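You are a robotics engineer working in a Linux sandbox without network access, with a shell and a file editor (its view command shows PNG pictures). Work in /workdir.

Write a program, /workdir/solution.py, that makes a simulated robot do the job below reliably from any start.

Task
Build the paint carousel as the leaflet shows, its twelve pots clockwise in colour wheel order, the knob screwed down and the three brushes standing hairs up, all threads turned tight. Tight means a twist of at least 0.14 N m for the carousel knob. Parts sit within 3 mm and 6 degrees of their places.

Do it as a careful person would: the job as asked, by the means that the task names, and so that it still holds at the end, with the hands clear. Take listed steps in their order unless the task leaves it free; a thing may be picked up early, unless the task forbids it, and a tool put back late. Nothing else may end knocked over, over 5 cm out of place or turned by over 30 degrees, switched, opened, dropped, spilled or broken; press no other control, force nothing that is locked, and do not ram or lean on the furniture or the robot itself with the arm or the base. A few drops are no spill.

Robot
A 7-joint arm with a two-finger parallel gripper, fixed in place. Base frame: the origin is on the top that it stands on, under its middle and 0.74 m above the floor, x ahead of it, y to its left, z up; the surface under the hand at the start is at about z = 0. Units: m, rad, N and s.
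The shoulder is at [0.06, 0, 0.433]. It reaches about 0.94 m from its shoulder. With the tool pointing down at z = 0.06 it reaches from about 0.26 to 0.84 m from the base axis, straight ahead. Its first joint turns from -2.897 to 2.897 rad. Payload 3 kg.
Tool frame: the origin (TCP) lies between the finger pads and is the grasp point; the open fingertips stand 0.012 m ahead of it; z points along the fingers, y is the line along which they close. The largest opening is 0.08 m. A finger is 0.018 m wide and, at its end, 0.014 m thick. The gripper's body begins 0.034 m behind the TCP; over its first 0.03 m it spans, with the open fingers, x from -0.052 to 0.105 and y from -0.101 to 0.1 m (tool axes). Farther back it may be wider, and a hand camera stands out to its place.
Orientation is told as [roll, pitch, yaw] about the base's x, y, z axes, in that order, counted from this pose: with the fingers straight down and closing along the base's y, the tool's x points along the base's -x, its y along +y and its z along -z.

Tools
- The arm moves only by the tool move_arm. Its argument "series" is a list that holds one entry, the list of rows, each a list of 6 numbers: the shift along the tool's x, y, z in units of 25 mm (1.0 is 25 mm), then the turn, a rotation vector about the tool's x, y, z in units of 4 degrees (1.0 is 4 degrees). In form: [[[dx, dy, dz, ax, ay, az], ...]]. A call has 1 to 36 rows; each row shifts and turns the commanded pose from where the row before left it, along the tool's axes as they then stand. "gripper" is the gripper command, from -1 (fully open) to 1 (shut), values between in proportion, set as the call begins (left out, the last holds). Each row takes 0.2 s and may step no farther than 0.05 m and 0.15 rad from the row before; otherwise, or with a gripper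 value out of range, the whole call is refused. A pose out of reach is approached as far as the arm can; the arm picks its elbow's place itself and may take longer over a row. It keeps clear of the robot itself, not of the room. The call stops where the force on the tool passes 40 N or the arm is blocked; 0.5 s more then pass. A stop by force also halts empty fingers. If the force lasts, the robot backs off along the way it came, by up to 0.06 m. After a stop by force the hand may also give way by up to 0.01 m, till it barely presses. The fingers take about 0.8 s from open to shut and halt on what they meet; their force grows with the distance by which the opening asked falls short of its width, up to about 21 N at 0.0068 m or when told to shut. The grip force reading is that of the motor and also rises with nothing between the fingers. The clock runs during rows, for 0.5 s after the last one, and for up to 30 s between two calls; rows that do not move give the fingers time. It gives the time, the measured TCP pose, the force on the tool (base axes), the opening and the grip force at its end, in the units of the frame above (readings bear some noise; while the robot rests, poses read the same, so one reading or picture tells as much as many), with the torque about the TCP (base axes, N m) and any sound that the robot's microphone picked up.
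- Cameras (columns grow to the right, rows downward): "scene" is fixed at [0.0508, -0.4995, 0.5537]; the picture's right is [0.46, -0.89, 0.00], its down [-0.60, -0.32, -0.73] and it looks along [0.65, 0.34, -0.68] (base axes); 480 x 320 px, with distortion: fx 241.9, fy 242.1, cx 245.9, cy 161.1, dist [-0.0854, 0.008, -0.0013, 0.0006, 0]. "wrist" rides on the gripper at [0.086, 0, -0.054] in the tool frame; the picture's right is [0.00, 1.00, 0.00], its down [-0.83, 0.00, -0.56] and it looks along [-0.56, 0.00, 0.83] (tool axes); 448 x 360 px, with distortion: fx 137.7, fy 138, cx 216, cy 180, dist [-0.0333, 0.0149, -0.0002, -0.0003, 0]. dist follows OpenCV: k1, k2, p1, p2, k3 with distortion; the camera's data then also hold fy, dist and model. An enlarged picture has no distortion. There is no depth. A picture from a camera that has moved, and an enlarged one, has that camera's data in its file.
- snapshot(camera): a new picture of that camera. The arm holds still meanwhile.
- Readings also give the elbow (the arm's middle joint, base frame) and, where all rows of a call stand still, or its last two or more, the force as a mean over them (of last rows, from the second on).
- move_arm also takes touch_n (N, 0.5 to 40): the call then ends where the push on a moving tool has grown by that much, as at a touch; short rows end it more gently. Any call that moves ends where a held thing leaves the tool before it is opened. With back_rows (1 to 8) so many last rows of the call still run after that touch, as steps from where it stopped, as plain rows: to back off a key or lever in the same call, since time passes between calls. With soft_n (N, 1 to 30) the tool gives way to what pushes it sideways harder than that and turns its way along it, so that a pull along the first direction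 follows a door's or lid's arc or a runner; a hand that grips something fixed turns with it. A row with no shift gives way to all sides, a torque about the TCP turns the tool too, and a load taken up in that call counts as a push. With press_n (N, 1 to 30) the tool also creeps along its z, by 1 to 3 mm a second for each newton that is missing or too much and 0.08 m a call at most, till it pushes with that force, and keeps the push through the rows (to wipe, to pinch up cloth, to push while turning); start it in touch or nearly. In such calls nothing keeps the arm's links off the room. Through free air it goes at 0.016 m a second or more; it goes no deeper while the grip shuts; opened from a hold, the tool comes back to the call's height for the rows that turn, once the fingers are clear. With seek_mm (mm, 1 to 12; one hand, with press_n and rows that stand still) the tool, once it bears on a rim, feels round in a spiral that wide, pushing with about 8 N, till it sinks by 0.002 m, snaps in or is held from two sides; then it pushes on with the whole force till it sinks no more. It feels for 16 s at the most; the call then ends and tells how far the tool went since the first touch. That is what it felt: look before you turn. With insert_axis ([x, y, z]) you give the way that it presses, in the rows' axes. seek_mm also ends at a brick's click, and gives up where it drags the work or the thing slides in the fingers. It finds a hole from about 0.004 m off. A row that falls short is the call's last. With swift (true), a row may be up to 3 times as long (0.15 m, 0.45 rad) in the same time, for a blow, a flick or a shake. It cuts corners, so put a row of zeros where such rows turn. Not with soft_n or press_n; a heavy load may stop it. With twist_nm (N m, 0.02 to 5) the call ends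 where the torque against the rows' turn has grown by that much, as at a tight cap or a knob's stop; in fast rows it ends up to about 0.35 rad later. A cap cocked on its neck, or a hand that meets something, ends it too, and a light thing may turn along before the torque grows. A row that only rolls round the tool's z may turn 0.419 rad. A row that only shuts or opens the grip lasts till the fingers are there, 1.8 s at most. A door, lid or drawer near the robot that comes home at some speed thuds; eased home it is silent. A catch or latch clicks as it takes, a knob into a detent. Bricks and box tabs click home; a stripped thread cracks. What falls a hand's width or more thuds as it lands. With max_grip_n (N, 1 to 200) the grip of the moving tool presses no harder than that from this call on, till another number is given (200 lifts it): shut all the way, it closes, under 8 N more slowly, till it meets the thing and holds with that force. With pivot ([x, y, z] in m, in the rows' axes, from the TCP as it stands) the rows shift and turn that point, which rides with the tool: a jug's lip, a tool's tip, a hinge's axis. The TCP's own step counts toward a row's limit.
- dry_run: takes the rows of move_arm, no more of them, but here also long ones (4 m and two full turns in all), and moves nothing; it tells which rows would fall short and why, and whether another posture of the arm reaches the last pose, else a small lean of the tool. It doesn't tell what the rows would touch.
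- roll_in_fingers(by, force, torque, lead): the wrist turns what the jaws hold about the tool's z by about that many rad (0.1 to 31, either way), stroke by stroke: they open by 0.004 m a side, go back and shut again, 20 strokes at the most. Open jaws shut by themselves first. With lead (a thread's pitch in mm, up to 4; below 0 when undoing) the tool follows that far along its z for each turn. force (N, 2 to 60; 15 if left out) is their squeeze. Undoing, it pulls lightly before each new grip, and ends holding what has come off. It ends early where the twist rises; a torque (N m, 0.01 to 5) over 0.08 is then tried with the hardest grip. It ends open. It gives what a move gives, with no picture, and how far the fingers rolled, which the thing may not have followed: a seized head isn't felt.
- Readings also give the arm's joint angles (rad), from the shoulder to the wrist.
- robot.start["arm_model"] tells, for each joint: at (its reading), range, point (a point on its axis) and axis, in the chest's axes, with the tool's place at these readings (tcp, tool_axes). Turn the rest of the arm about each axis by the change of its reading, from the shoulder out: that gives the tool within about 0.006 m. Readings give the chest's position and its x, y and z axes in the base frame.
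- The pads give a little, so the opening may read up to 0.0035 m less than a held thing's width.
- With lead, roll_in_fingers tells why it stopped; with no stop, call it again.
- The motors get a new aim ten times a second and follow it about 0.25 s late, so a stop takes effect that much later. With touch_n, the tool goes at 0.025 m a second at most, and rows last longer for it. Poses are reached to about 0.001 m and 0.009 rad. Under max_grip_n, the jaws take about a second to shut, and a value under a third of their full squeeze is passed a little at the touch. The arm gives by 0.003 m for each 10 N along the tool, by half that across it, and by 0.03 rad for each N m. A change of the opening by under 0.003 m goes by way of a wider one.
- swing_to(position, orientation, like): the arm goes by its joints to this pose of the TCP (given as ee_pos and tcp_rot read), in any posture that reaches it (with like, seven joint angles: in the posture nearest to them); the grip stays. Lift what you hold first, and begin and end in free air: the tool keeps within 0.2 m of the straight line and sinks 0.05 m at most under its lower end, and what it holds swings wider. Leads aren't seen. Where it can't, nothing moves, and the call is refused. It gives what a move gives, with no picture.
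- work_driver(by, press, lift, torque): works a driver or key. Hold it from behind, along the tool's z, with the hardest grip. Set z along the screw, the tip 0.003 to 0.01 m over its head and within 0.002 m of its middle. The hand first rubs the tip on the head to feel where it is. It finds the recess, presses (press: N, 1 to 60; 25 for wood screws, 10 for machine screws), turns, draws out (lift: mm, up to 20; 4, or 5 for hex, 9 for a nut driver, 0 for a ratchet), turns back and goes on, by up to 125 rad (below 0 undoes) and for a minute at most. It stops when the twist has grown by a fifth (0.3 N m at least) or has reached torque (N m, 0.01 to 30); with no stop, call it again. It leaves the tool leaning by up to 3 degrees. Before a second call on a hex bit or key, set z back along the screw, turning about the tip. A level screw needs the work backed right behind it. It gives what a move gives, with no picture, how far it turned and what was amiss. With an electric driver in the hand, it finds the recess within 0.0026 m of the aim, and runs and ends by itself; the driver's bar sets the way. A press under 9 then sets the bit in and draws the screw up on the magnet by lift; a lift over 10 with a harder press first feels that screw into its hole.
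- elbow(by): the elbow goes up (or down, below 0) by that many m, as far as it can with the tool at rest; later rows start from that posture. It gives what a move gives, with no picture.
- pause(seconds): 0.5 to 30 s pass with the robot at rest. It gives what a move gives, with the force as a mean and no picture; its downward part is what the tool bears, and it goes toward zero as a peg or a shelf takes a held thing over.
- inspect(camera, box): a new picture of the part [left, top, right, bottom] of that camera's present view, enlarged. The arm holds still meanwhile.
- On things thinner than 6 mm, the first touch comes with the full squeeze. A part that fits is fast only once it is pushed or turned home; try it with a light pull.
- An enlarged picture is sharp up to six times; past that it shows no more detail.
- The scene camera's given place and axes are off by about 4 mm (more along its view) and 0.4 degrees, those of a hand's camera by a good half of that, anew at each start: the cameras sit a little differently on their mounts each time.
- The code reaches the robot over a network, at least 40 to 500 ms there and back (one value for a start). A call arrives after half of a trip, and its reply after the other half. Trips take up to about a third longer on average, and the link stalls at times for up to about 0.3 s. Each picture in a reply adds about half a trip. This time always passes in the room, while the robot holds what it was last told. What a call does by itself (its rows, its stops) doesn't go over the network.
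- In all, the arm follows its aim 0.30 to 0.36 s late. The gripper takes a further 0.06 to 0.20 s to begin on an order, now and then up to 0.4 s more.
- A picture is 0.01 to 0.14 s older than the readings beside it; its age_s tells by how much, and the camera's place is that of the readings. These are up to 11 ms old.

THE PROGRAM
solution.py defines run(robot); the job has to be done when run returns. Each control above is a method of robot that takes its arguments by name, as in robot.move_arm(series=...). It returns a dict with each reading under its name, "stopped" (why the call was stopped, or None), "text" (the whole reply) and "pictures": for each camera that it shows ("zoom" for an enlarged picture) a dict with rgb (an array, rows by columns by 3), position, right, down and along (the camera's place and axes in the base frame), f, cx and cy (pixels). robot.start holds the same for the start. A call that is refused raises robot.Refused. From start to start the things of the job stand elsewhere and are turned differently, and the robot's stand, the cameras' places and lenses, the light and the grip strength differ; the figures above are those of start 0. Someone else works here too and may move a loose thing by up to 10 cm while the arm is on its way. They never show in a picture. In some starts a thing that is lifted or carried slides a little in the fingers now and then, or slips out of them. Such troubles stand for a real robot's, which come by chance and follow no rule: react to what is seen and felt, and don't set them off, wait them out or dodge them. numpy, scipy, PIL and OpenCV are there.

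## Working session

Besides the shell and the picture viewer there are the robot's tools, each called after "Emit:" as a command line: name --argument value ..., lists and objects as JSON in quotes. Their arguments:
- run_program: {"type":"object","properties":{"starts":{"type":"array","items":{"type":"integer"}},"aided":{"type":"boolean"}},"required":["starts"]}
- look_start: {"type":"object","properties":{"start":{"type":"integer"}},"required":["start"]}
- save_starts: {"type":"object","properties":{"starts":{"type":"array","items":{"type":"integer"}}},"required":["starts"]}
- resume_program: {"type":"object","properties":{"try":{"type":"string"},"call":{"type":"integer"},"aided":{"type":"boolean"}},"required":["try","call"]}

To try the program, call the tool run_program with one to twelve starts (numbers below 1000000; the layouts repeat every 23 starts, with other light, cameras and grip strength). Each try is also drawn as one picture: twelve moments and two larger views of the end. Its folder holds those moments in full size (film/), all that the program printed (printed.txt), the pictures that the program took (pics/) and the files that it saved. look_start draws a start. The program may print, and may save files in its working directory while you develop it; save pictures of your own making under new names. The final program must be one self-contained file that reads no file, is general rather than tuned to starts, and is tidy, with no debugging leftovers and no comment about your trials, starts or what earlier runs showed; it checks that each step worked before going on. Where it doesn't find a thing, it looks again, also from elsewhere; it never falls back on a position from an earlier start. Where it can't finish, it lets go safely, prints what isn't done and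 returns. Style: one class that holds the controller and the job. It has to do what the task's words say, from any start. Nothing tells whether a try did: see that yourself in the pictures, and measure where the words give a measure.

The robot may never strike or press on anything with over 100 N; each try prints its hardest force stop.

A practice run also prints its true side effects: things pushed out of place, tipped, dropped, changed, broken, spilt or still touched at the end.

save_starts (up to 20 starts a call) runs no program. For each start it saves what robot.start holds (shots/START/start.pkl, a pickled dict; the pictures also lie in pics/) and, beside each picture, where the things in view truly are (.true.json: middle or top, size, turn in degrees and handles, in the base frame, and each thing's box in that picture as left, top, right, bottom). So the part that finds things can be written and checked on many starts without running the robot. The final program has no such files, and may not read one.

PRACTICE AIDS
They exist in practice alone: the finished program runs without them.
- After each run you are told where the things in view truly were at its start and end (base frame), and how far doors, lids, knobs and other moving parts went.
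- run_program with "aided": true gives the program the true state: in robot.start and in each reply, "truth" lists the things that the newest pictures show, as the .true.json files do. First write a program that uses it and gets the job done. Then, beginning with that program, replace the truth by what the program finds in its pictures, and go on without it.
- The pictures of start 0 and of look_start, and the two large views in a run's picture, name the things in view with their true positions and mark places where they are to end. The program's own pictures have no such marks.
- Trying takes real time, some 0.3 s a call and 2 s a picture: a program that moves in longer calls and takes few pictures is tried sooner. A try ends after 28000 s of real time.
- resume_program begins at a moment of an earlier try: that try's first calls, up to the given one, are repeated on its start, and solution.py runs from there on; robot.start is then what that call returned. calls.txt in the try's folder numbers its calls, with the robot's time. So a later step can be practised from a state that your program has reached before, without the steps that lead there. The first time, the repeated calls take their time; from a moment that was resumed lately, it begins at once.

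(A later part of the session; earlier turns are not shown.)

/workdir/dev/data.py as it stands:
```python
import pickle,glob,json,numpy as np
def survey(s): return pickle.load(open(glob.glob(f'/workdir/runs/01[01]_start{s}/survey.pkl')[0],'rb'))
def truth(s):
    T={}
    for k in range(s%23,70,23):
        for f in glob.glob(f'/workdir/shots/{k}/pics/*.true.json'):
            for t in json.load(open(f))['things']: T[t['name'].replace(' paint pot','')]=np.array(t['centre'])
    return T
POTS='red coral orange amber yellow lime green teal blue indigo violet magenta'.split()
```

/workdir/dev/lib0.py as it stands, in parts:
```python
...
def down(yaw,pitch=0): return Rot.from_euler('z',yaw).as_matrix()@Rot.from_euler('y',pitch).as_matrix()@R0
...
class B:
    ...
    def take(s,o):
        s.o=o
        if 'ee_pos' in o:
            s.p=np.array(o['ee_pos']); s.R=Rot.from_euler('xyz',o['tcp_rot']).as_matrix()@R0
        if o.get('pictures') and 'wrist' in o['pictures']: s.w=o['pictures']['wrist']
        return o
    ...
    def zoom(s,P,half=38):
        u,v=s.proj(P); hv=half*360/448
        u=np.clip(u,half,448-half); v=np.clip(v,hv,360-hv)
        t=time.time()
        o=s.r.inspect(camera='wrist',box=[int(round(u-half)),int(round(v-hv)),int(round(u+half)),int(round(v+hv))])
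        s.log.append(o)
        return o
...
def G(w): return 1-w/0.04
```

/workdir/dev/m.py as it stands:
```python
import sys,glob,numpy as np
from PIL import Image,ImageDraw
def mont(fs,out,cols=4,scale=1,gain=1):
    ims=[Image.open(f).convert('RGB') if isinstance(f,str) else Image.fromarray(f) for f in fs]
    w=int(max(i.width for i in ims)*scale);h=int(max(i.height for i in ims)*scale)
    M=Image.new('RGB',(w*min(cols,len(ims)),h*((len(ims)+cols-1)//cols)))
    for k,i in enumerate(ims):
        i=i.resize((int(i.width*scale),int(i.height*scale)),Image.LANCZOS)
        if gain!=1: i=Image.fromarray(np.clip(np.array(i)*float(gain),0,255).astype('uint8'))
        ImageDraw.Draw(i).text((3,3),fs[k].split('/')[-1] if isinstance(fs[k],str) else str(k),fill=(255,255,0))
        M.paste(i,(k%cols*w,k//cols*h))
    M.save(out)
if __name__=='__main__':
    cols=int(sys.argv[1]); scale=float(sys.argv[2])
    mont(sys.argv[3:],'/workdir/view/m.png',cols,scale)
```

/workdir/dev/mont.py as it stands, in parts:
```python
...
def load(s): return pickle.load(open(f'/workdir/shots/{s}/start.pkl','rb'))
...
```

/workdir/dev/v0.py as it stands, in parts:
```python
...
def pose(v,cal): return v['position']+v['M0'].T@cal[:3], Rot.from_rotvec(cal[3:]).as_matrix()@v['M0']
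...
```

View /workdir/view/m.png

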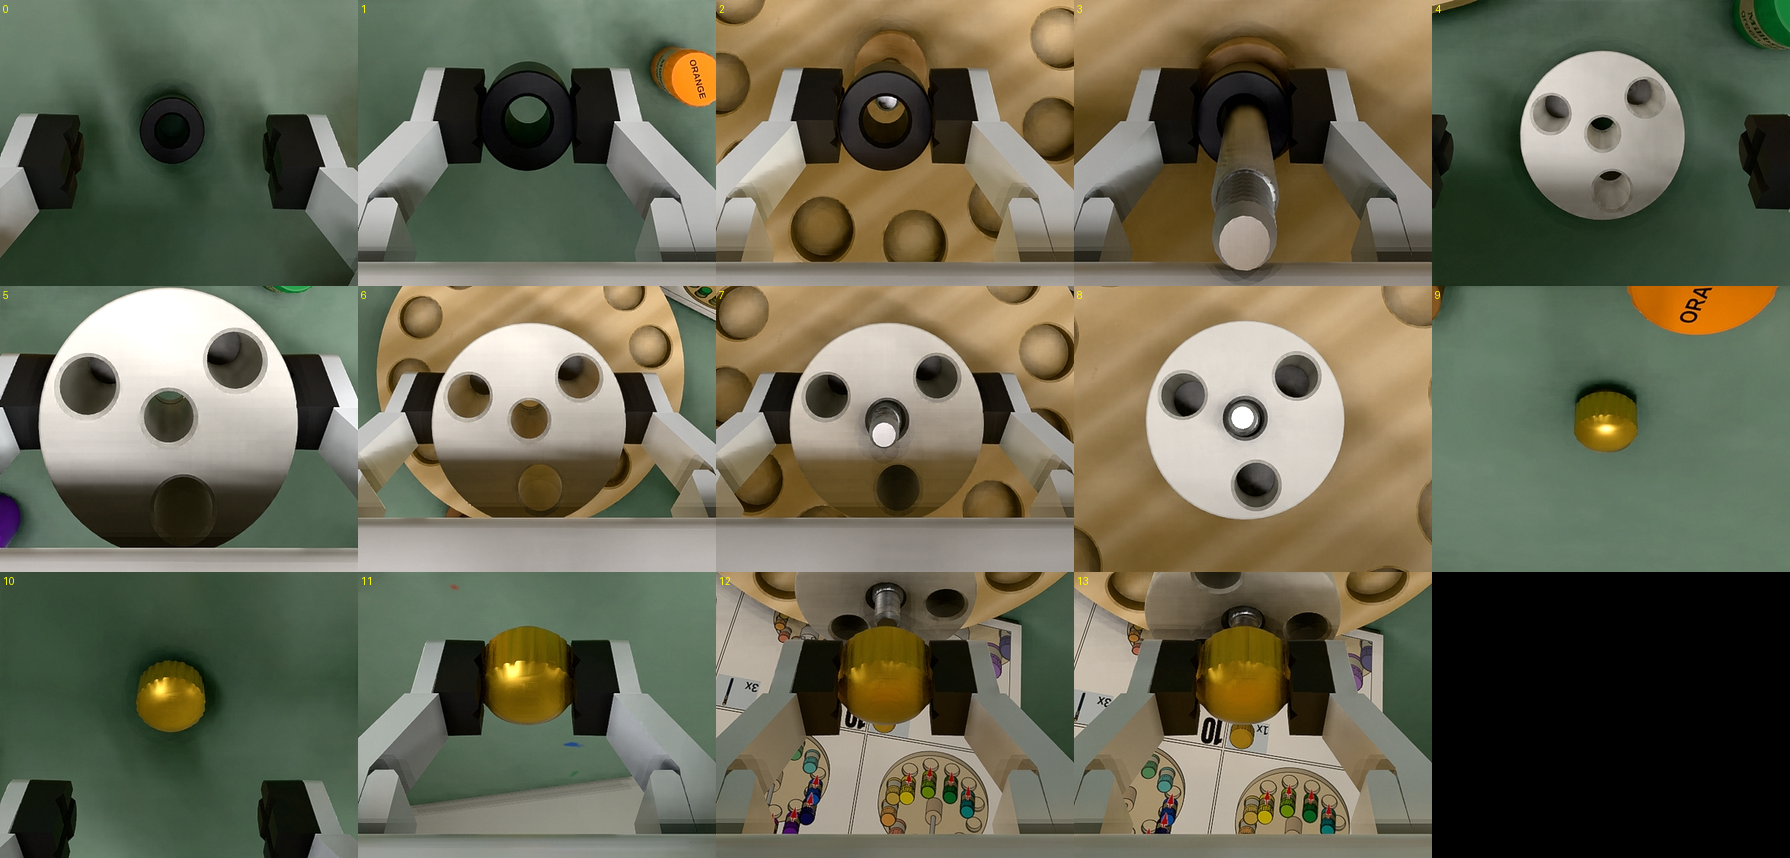

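```bash
cd /workdir && cat > dev/e1.py <<'E'
def run(robot):
    b=B(robot); b.w=robot.snapshot(camera="wrist")["pictures"]["wrist"]
    POST=np.array([0.383,0.4885,0.147])
    def snap(P,half=38,n='',names=('carousel knob','brush block','pot turntable')):
        o=b.zoom(P,half); o['name']=n; o['p']=b.p; o['R']=b.R; o['cp']=b.cp; o['cR']=b.cR
        for t in o.get('truth',[]):
            if t['name'] in names: print('  ',t['name'],t['centre'],t['yaw'],t['tilt'],t['foot_top_z'])
    for k in range(4):
        o=b.take(robot.roll_in_fingers(by=20,force=15,torque=0.2,lead=1.25))
        print({k:v for k,v in o.items() if k not in('text','truth','pictures','chest position','chest axes','elbow')})
        snap(b.p,60)
        if b.p[2]<0.151 and o['stopped']: break
    print(o['text'])
    pickle.dump(b.log,open('log.pkl','wb'))
E
cat dev/lib0.py dev/e1.py > solution.py
```

```text
(no output)
```

Emit:
resume_program --try "015_start10" --call 121 --aided true

```text
start 10: the program ran to its end; ended at 455 s after 9 calls; force stops 0; side effects: none; picture: runs/016_start10/film.png
truly, at the start (base frame, m): carousel foot middle [0.383, 0.489, 0.074], turned -12.0 degrees; bronze washer middle [0.237, 0.478, 0.014], turned -71.0 degrees; pot turntable middle [0.3, 0.784, 0.024], turned 20.0 degrees; red paint pot middle [0.21, 0.104, 0.023], turned -41.0 degrees; coral paint pot middle [0.321, -0.018, 0.023], turned -153.0 degrees; orange paint pot middle [0.149, 0.442, 0.023], turned -104.0 degrees; amber paint pot middle [0.62, 0.105, 0.023], turned -163.0 degrees; yellow paint pot middle [0.534, -0.052, 0.023], turned 116.0 degrees; lime paint pot middle [0.341, 0.074, 0.023], turned 94.0 degrees; green paint pot middle [0.354, 0.283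, 0.023], turned -97.0 degrees; teal paint pot middle [0.404, 0.014, 0.023], turned 177.0 degrees; blue paint pot middle [0.542, 0.123, 0.023], turned -114.0 degrees; indigo paint pot middle [0.446, -0.048, 0.023], turned -98.0 degrees; violet paint pot middle [0.108, 0.382, 0.023], turned -138.0 degrees; magenta paint pot middle [0.428, 0.246, 0.023], turned 82.0 degrees; spacer sleeve middle [0.066, 0.502, 0.01], turned -168.0 degrees
truly, at the end (base frame, m): pot turntable middle [0.383, 0.488, 0.051], turned -25.0 degrees; red paint pot middle [0.21, 0.104, 0.023], turned -41.0 degrees; coral paint pot middle [0.321, -0.018, 0.023], turned -153.0 degrees; orange paint pot middle [0.15, 0.443, 0.023], turned -105.0 degrees; amber paint pot middle [0.62, 0.105, 0.023], turned -163.0 degrees; yellow paint pot middle [0.534, -0.052, 0.023], turned 116.0 degrees; lime paint pot middle [0.341, 0.074, 0.023], turned 94.0 degrees; green paint pot middle [0.354, 0.283, 0.023], turned -97.0 degrees; teal paint pot middle [0.404, 0.014, 0.023], turned 177.0 degrees; blue paint pot middle [0.542, 0.123, 0.023], turned -114.0 degrees; indigo paint pot middle [0.446, -0.048, 0.023], turned -98.0 degrees; violet paint pot middle [0.108, 0.382, 0.023], turned -138.0 degrees; magenta paint pot middle [0.428, 0.246, 0.023], turned 82.0 degrees; brush block middle [0.383, 0.488, 0.115], turned 97.0 degrees; stencil brush middle [0.477, 0.133, 0.08], turned -90.0 degrees; stencil brush middle [0.477, 0.085, 0.08], turned -90.0 degrees
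force': [0.1, 1.1, -0.5], 'mean force': [-0.28, 0.05, 0.1], 'ft_torque': [0.0, -0.02, 0.02], 'gripper_width': 0.0358, 'finger_force': 0.0, 'joint angles': [1.527, 0.649, -0.525, 2.039, 0.559, 0.606, 2.075], 'fingers rolled': 17.453, 'strokes': 7}
   pot turntable [0.383, 0.488, 0.051] -25.0 0 [0.027, 0.075]
   brush block [0.384, 0.488, 0.115] 97.0 0 [0.095, 0.135]
{'stopped': None, 't': 328.0, 'ee_pos': [0.3834, 0.4882, 0.1533], 'tcp_rot': [-0.011, -0.009, -1.288], 'ft_force': [-0.7, 0.1, 1.1], 'mean force': [0.1, 0.03, -0.04], 'ft_torque': [-0.01, -0.02, 0.0], 'gripper_width': 0.0358, 'finger_force': 0.0, 'joint angles': [1.281, 0.593, -0.284, 2.051, 0.304, 0.552, 2.068], 'fingers rolled': 15.533, 'strokes': 6}
   pot turntable [0.383, 0.488, 0.051] -25.0 0 [0.027, 0.075]
   brush block [0.384, 0.488, 0.115] 97.0 0 [0.095, 0.135]
{'stopped': 'the twist at the wrist rose to the torque asked for', 't': 380.1, 'ee_pos': [0.3832, 0.4882, 0.1522], 'tcp_rot': [0.009, 0.016, 1.703], 'ft_force': [-0.6, 0.0, 0.4], 'mean force': [-0.12, -0.12, 0.1], 'ft_torque': [0.02, -0.01, 0.05], 'gripper_width': 0.0362, 'finger_force': 0.0, 'joint angles': [0.635, 0.607, 0.339, 2.042, -0.37, 0.569, -0.468], 'fingers rolled': 6.388, 'strokes': 5}
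   pot turntable [0.383, 0.488, 0.051] -25.0 0 [0.027, 0.075]
   brush block [0.384, 0.488, 0.115] 97.0 0 [0.095, 0.135]
   carousel knob [0.383, 0.488, 0.146] -49.0 0 [0.136, 0.156]
{'stopped': 'the twist at the wrist rose to the torque asked for', 't': 455.0, 'ee_pos': [0.3829, 0.489, 0.1527], 'tcp_rot': [-0.016, 0.0, -0.846], 'ft_force': [0.6, 0.1, -0.8], 'mean force': [-0.08, -0.06, -0.12], 'ft_torque': [0.01, 0.01, 0.0], 'gripper_width': 0.0368, 'finger_force': 0.1, 'joint angles': [1.34, 0.607, -0.34, 2.044, 0.375, 0.565, 1.58], 'fingers rolled': 15.01, 'strokes': 7}
   pot turntable [0.383, 0.488, 0.051] -25.0 0 [0.027, 0.075]
   brush block [0.383, 0.488, 0.115] 97.0 0 [0.095, 0.135]
   carousel knob [0.383, 0.488, 0.146] -59.0 0 [0.136, 0.156]
t: 455.0
ee_pos: [0.3829, 0.489, 0.1527]
tcp_rot: [-0.016, 0.0, -0.846]
ft_force: [0.6, 0.1, -0.8]
mean force: [-0.08, -0.06, -0.12]
ft_torque: [0.01, 0.01, 0.0]
gripper_width: 0.0368
finger_force: 0.1
joint angles: [1.34, 0.607, -0.34, 2.044, 0.375, 0.565, 1.58]
elbow: [0.1404, 0.2297, 0.6479]
chest position: [0.0002, -0.0, 0.433]
chest axes: [[1.0, 0.0, 0.0], [0.0, 1.0, 0.0], [0.0, 0.0, 1.0]]
fingers rolled: 15.01
strokes: 7
stopped: the twist at the wrist rose to the torque asked for
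```

```bash
cd /workdir && cut -c1-700 runs/016_start10/printed.txt | head -8; cat runs/016_start10/calls.txt | tail -10; python - <<'E'
import sys,pickle; sys.path.insert(0,'dev')
from m import mont
L=pickle.load(open('runs/016_start10/log.pkl','rb'))
mont([o['pictures']['zoom']['rgb'] for o in L],'view/m.png',4,1,1.2)
E
```

```text
{'stopped': None, 't': 261.4, 'ee_pos': [0.3834, 0.4883, 0.1567], 'tcp_rot': [-0.002, -0.007, -1.457], 'ft_force': [0.1, 1.1, -0.5], 'mean force': [-0.28, 0.05, 0.1], 'ft_torque': [0.0, -0.02, 0.02], 'gripper_width': 0.0358, 'finger_force': 0.0, 'joint angles': [1.527, 0.649, -0.525, 2.039, 0.559, 0.606, 2.075], 'fingers rolled': 17.453, 'strokes': 7}
   pot turntable [0.383, 0.488, 0.051] -25.0 0 [0.027, 0.075]
   brush block [0.384, 0.488, 0.115] 97.0 0 [0.095, 0.135]
{'stopped': None, 't': 328.0, 'ee_pos': [0.3834, 0.4882, 0.1533], 'tcp_rot': [-0.011, -0.009, -1.288], 'ft_force': [-0.7, 0.1, 1.1], 'mean force': [0.1, 0.03, -0.04], 'ft_torque': [-0.01, -0.02, 0.0], 'gripper_width': 0.0358, 'finger_force': 0.0, 'joint angles': [1.281, 0.593, -0.284, 2.051, 0.304, 0.552, 2.068], 'fingers rolled': 15.533, 'strokes': 6}
   pot turntable [0.383, 0.488, 0.051] -25.0 0 [0.027, 0.075]
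   brush block [0.384, 0.488, 0.115] 97.0 0 [0.095, 0.135]
{'stopped': 'the twist at the wrist rose to the torque asked for', 't': 380.1, 'ee_pos': [0.3832, 0.4882, 0.1522], 'tcp_rot': [0.009, 0.016, 1.703], 'ft_force': [-0.6, 0.0, 0.4], 'mean force': [-0.12, -0.12, 0.1], 'ft_torque': [0.02, -0.01, 0.05], 'gripper_width': 0.0362, 'finger_force': 0.0, 'joint angles': [0.635, 0.607, 0.339, 2.042, -0.37, 0.569, -0.468], 'fingers rolled': 6.388, 'strokes': 5}
   pot turntable [0.383, 0.488, 0.051] -25.0 0 [0.027, 0.075]
121 192.5 s move_arm
122 192.7 s snapshot
123 261.4 s roll_in_fingers
124 261.6 s inspect
125 328.0 s roll_in_fingers
126 328.2 s inspect
127 380.1 s roll_in_fingers
128 380.3 s inspect
129 455.0 s roll_in_fingers
130 455.1 s inspect
```

View /workdir/view/m.png

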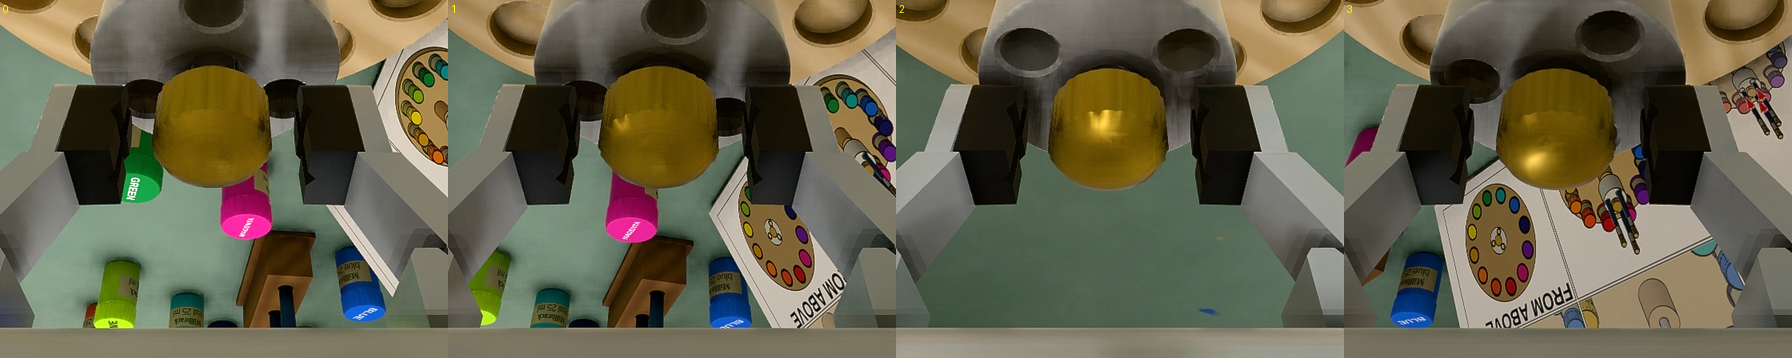

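```bash
cd /workdir
cat > dev/e1.py <<'E'
def run(robot):
    b=B(robot); b.w=robot.snapshot(camera="wrist")["pictures"]["wrist"]
    POST=np.array([0.383,0.4885,0.147])
    def snap(P,half=38,n='',names=('carousel knob',)):
        o=b.zoom(P,half); o['name']=n; o['p']=b.p; o['R']=b.R
        for t in o.get('truth',[]):
            if t['name'] in names: print('  ',t['name'],t['centre'],t['yaw'],t['tilt'],t['foot_top_z'])
    def at(P,z): return np.array([P[0],P[1],z])
    def go(p,R=None,**k):
        b.cp,b.cR=b.p.copy(),b.R.copy(); return b.go(p,R,**k)
    go(b.p,gripper=1,still=4)
    for k in range(9):
        o=b.take(robot.move_arm(series=[[[0,0,0,0,0,0.5],[0.]*6,[0.]*6]]))
        print(o['tcp_rot'],o['ft_torque'],o['stopped'],[k for k in o if 'sound' in k])
        if abs(o['ft_torque'][2])>0.4: break
    snap(b.p,60)
    go(b.p,gripper=G(0.05),still=3); go(at(b.p,0.26))
    N=('stencil brush',)
    R=down(np.pi,0.72); Br=np.array([0.4775,0.037,0])
    go([0.4,0.3,0.3],down(2.5,0.4)); go(at(Br,0.26),R,gripper=G(0.03),still=1); snap(at(Br,0.12),60,names=N)
    go(at(Br,0.17)-[0.03,0,0],still=1); snap(at(Br,0.1),70,names=N)
    go(at(Br,0.11)-[0.05,0,0],still=1); snap(at(Br,0.1),110,names=N)
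    go(at(Br,0.105),step=0.01,touch_n=3); go(at(Br,0.105),still=1); go(b.p,gripper=1,still=3); snap(b.p,70,names=N)
    go(at(Br,0.15),step=0.01); go(at(Br,0.26),still=1); snap(b.p,70,names=N)
    go(at(POST,0.275)-[0.02,0,0],R,still=1); snap(at(POST,0.14),60,names=N); snap(b.p,100,names=N)
    pickle.dump(b.log,open('log.pkl','wb'))
E
cat dev/lib0.py dev/e1.py > solution.py
```

```text
(no output)
```

Emit:
resume_program --try "016_start10" --call 127 --aided true

```text
start 10: the program ran to its end; ended at 425 s after 31 calls; force stops 0; side effects: cw brush2 is still touched; picture: runs/017_start10/film.png
truly, at the start (base frame, m): carousel foot middle [0.383, 0.489, 0.074], turned -12.0 degrees; bronze washer middle [0.237, 0.478, 0.014], turned -71.0 degrees; pot turntable middle [0.3, 0.784, 0.024], turned 20.0 degrees; red paint pot middle [0.21, 0.104, 0.023], turned -41.0 degrees; coral paint pot middle [0.321, -0.018, 0.023], turned -153.0 degrees; orange paint pot middle [0.149, 0.442, 0.023], turned -104.0 degrees; amber paint pot middle [0.62, 0.105, 0.023], turned -163.0 degrees; yellow paint pot middle [0.534, -0.052, 0.023], turned 116.0 degrees; lime paint pot middle [0.341, 0.074, 0.023], turned 94.0 degrees; green paint pot middle [0.354, 0.283, 0.023], turned -97.0 degrees; teal paint pot middle [0.404, 0.014, 0.023], turned 177.0 degrees; blue paint pot middle [0.542, 0.123, 0.023], turned -114.0 degrees; indigo paint pot middle [0.446, -0.048, 0.023], turned -98.0 degrees; violet paint pot middle [0.108, 0.382, 0.023], turned -138.0 degrees; magenta paint pot middle [0.428, 0.246, 0.023], turned 82.0 degrees; spacer sleeve middle [0.066, 0.502, 0.01], turned -168.0 degrees
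truly, at the end (base frame, m): pot turntable middle [0.383, 0.488, 0.051], turned -25.0 degrees; red paint pot middle [0.21, 0.104, 0.023], turned -41.0 degrees; coral paint pot middle [0.321, -0.018, 0.023], turned -153.0 degrees; orange paint pot middle [0.15, 0.443, 0.023], turned -105.0 degrees; amber paint pot middle [0.62, 0.105, 0.023], turned -163.0 degrees; yellow paint pot middle [0.534, -0.052, 0.023], turned 116.0 degrees; lime paint pot middle [0.341, 0.074, 0.023], turned 94.0 degrees; green paint pot middle [0.354, 0.283, 0.023], turned -97.0 degrees; teal paint pot middle [0.404, 0.014, 0.023], turned 177.0 degrees; blue paint pot middle [0.542, 0.123, 0.023], turned -114.0 degrees; indigo paint pot middle [0.446, -0.048, 0.023], turned -98.0 degrees; violet paint pot middle [0.108, 0.382, 0.023], turned -138.0 degrees; magenta paint pot middle [0.428, 0.246, 0.023], turned 82.0 degrees; brush block middle [0.384, 0.488, 0.115], turned 97.0 degrees; stencil brush middle [0.477, 0.133, 0.08], turned -90.0 degrees; stencil brush middle [0.477, 0.085, 0.08], turned -90.0 degrees
0.0, 0.0, -0.03] w 0.0493 0.1 stop None t 398.8 1.2
go [0.4 0.3 0.3] err mm [-0.3 -0.1  1.1] rot [-0.003 -0.001  0.002] F [-0.3, 0.0, 0.2] T [-0.05, 0.01, 0.0] w 0.0493 0.1 stop None t 401.5 2.1
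go [0.4775 0.037  0.26  ] err mm [0.  1.  0.5] rot [0.004 0.004 0.003] F [0.0, 0.3, 0.0] T [-0.01, 0.03, -0.01] w 0.0296 0.1 stop None t 404.6 2.9
   stencil brush [0.477, 0.133, 0.08] -90.0 0 [0.005, 0.155]
   stencil brush [0.477, 0.085, 0.08] -90.0 0 [0.005, 0.155]
   stencil brush [0.477, 0.037, 0.08] -90.0 0 [0.005, 0.155]
go [0.4475 0.037  0.17  ] err mm [-0.5 -1.  -1.1] rot [0. 0. 0.] F [1.4, -0.6, 0.2] T [-0.03, -0.02, -0.01] w 0.0296 0.0 stop None t 408.8 3.6
   stencil brush [0.477, 0.133, 0.08] -90.0 0 [0.005, 0.155]
   stencil brush [0.477, 0.085, 0.08] -90.0 0 [0.005, 0.155]
   stencil brush [0.477, 0.037, 0.08] -90.0 0 [0.005, 0.155]
go [0.4275 0.037  0.11  ] err mm [ 1.8 -0.2  2.5] rot [-0.002 -0.    -0.   ] F [0.8, 0.1, -0.2] T [0.01, 0.0, 0.01] w 0.0296 0.1 stop None t 410.4 1.6
   stencil brush [0.477, 0.133, 0.08] -90.0 0 [0.005, 0.155]
   stencil brush [0.477, 0.085, 0.08] -90.0 0 [0.005, 0.155]
   stencil brush [0.477, 0.037, 0.08] -90.0 0 [0.005, 0.155]
go [0.4775 0.037  0.105 ] err mm [ 0.2  1.  -0.8] rot [0.002 0.    0.001] F [0.1, -0.4, 0.0] T [0.0, -0.02, 0.02] w 0.0296 0.0 stop None t 413.4 2.1
go [0.4775 0.037  0.105 ] err mm [ 0.3 -0.2  0. ] rot [0. 0. 0.] F [-0.4, 0.2, 0.5] T [-0.04, -0.02, 0.03] w 0.0296 0.0 stop None t 414.6 0.8
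go [0.4778 0.0368 0.105 ] err mm [0. 0. 0.] rot [0. 0. 0.] F [-0.1, 0.4, 0.6] T [-0.02, 0.01, 0.02] w 0.0095 41.4 stop None t 416.6 2.6
   stencil brush [0.477, 0.085, 0.08] -90.0 0 [0.005, 0.155]
   stencil brush [0.477, 0.037, 0.08] -90.0 0 [0.005, 0.155]
go [0.4775 0.037  0.15  ] err mm [ 0.  -0.3  0.4] rot [ 0.     0.001 -0.001] F [-0.4, -0.5, -0.3] T [0.0, 0.0, -0.02] w 0.0095 41.0 stop None t 418.6 2.6
go [0.4775 0.037  0.26  ] err mm [0.9 0.3 0.4] rot [-0.    -0.001  0.001] F [-0.1, -0.2, 0.0] T [0.0, -0.01, -0.01] w 0.0095 40.6 stop None t 420.2 1.9
   stencil brush [0.477, 0.133, 0.08] -90.0 0 [0.005, 0.155]
   stencil brush [0.477, 0.085, 0.08] -90.0 0 [0.005, 0.155]
   stencil brush [0.478, 0.037, 0.235] -90.0 0 [0.16, 0.31]
go [0.363  0.4885 0.275 ] err mm [ 0.9  0.  -2.5] rot [-0.005 -0.003 -0.003] F [0.3, 0.5, -0.3] T [-0.01, 0.03, 0.02] w 0.0095 40.5 stop None t 424.3 5.7
   stencil brush [0.364, 0.488, 0.248] -90.0 1 [0.172, 0.323]
   stencil brush [0.364, 0.488, 0.248] -90.0 1 [0.172, 0.323]
```

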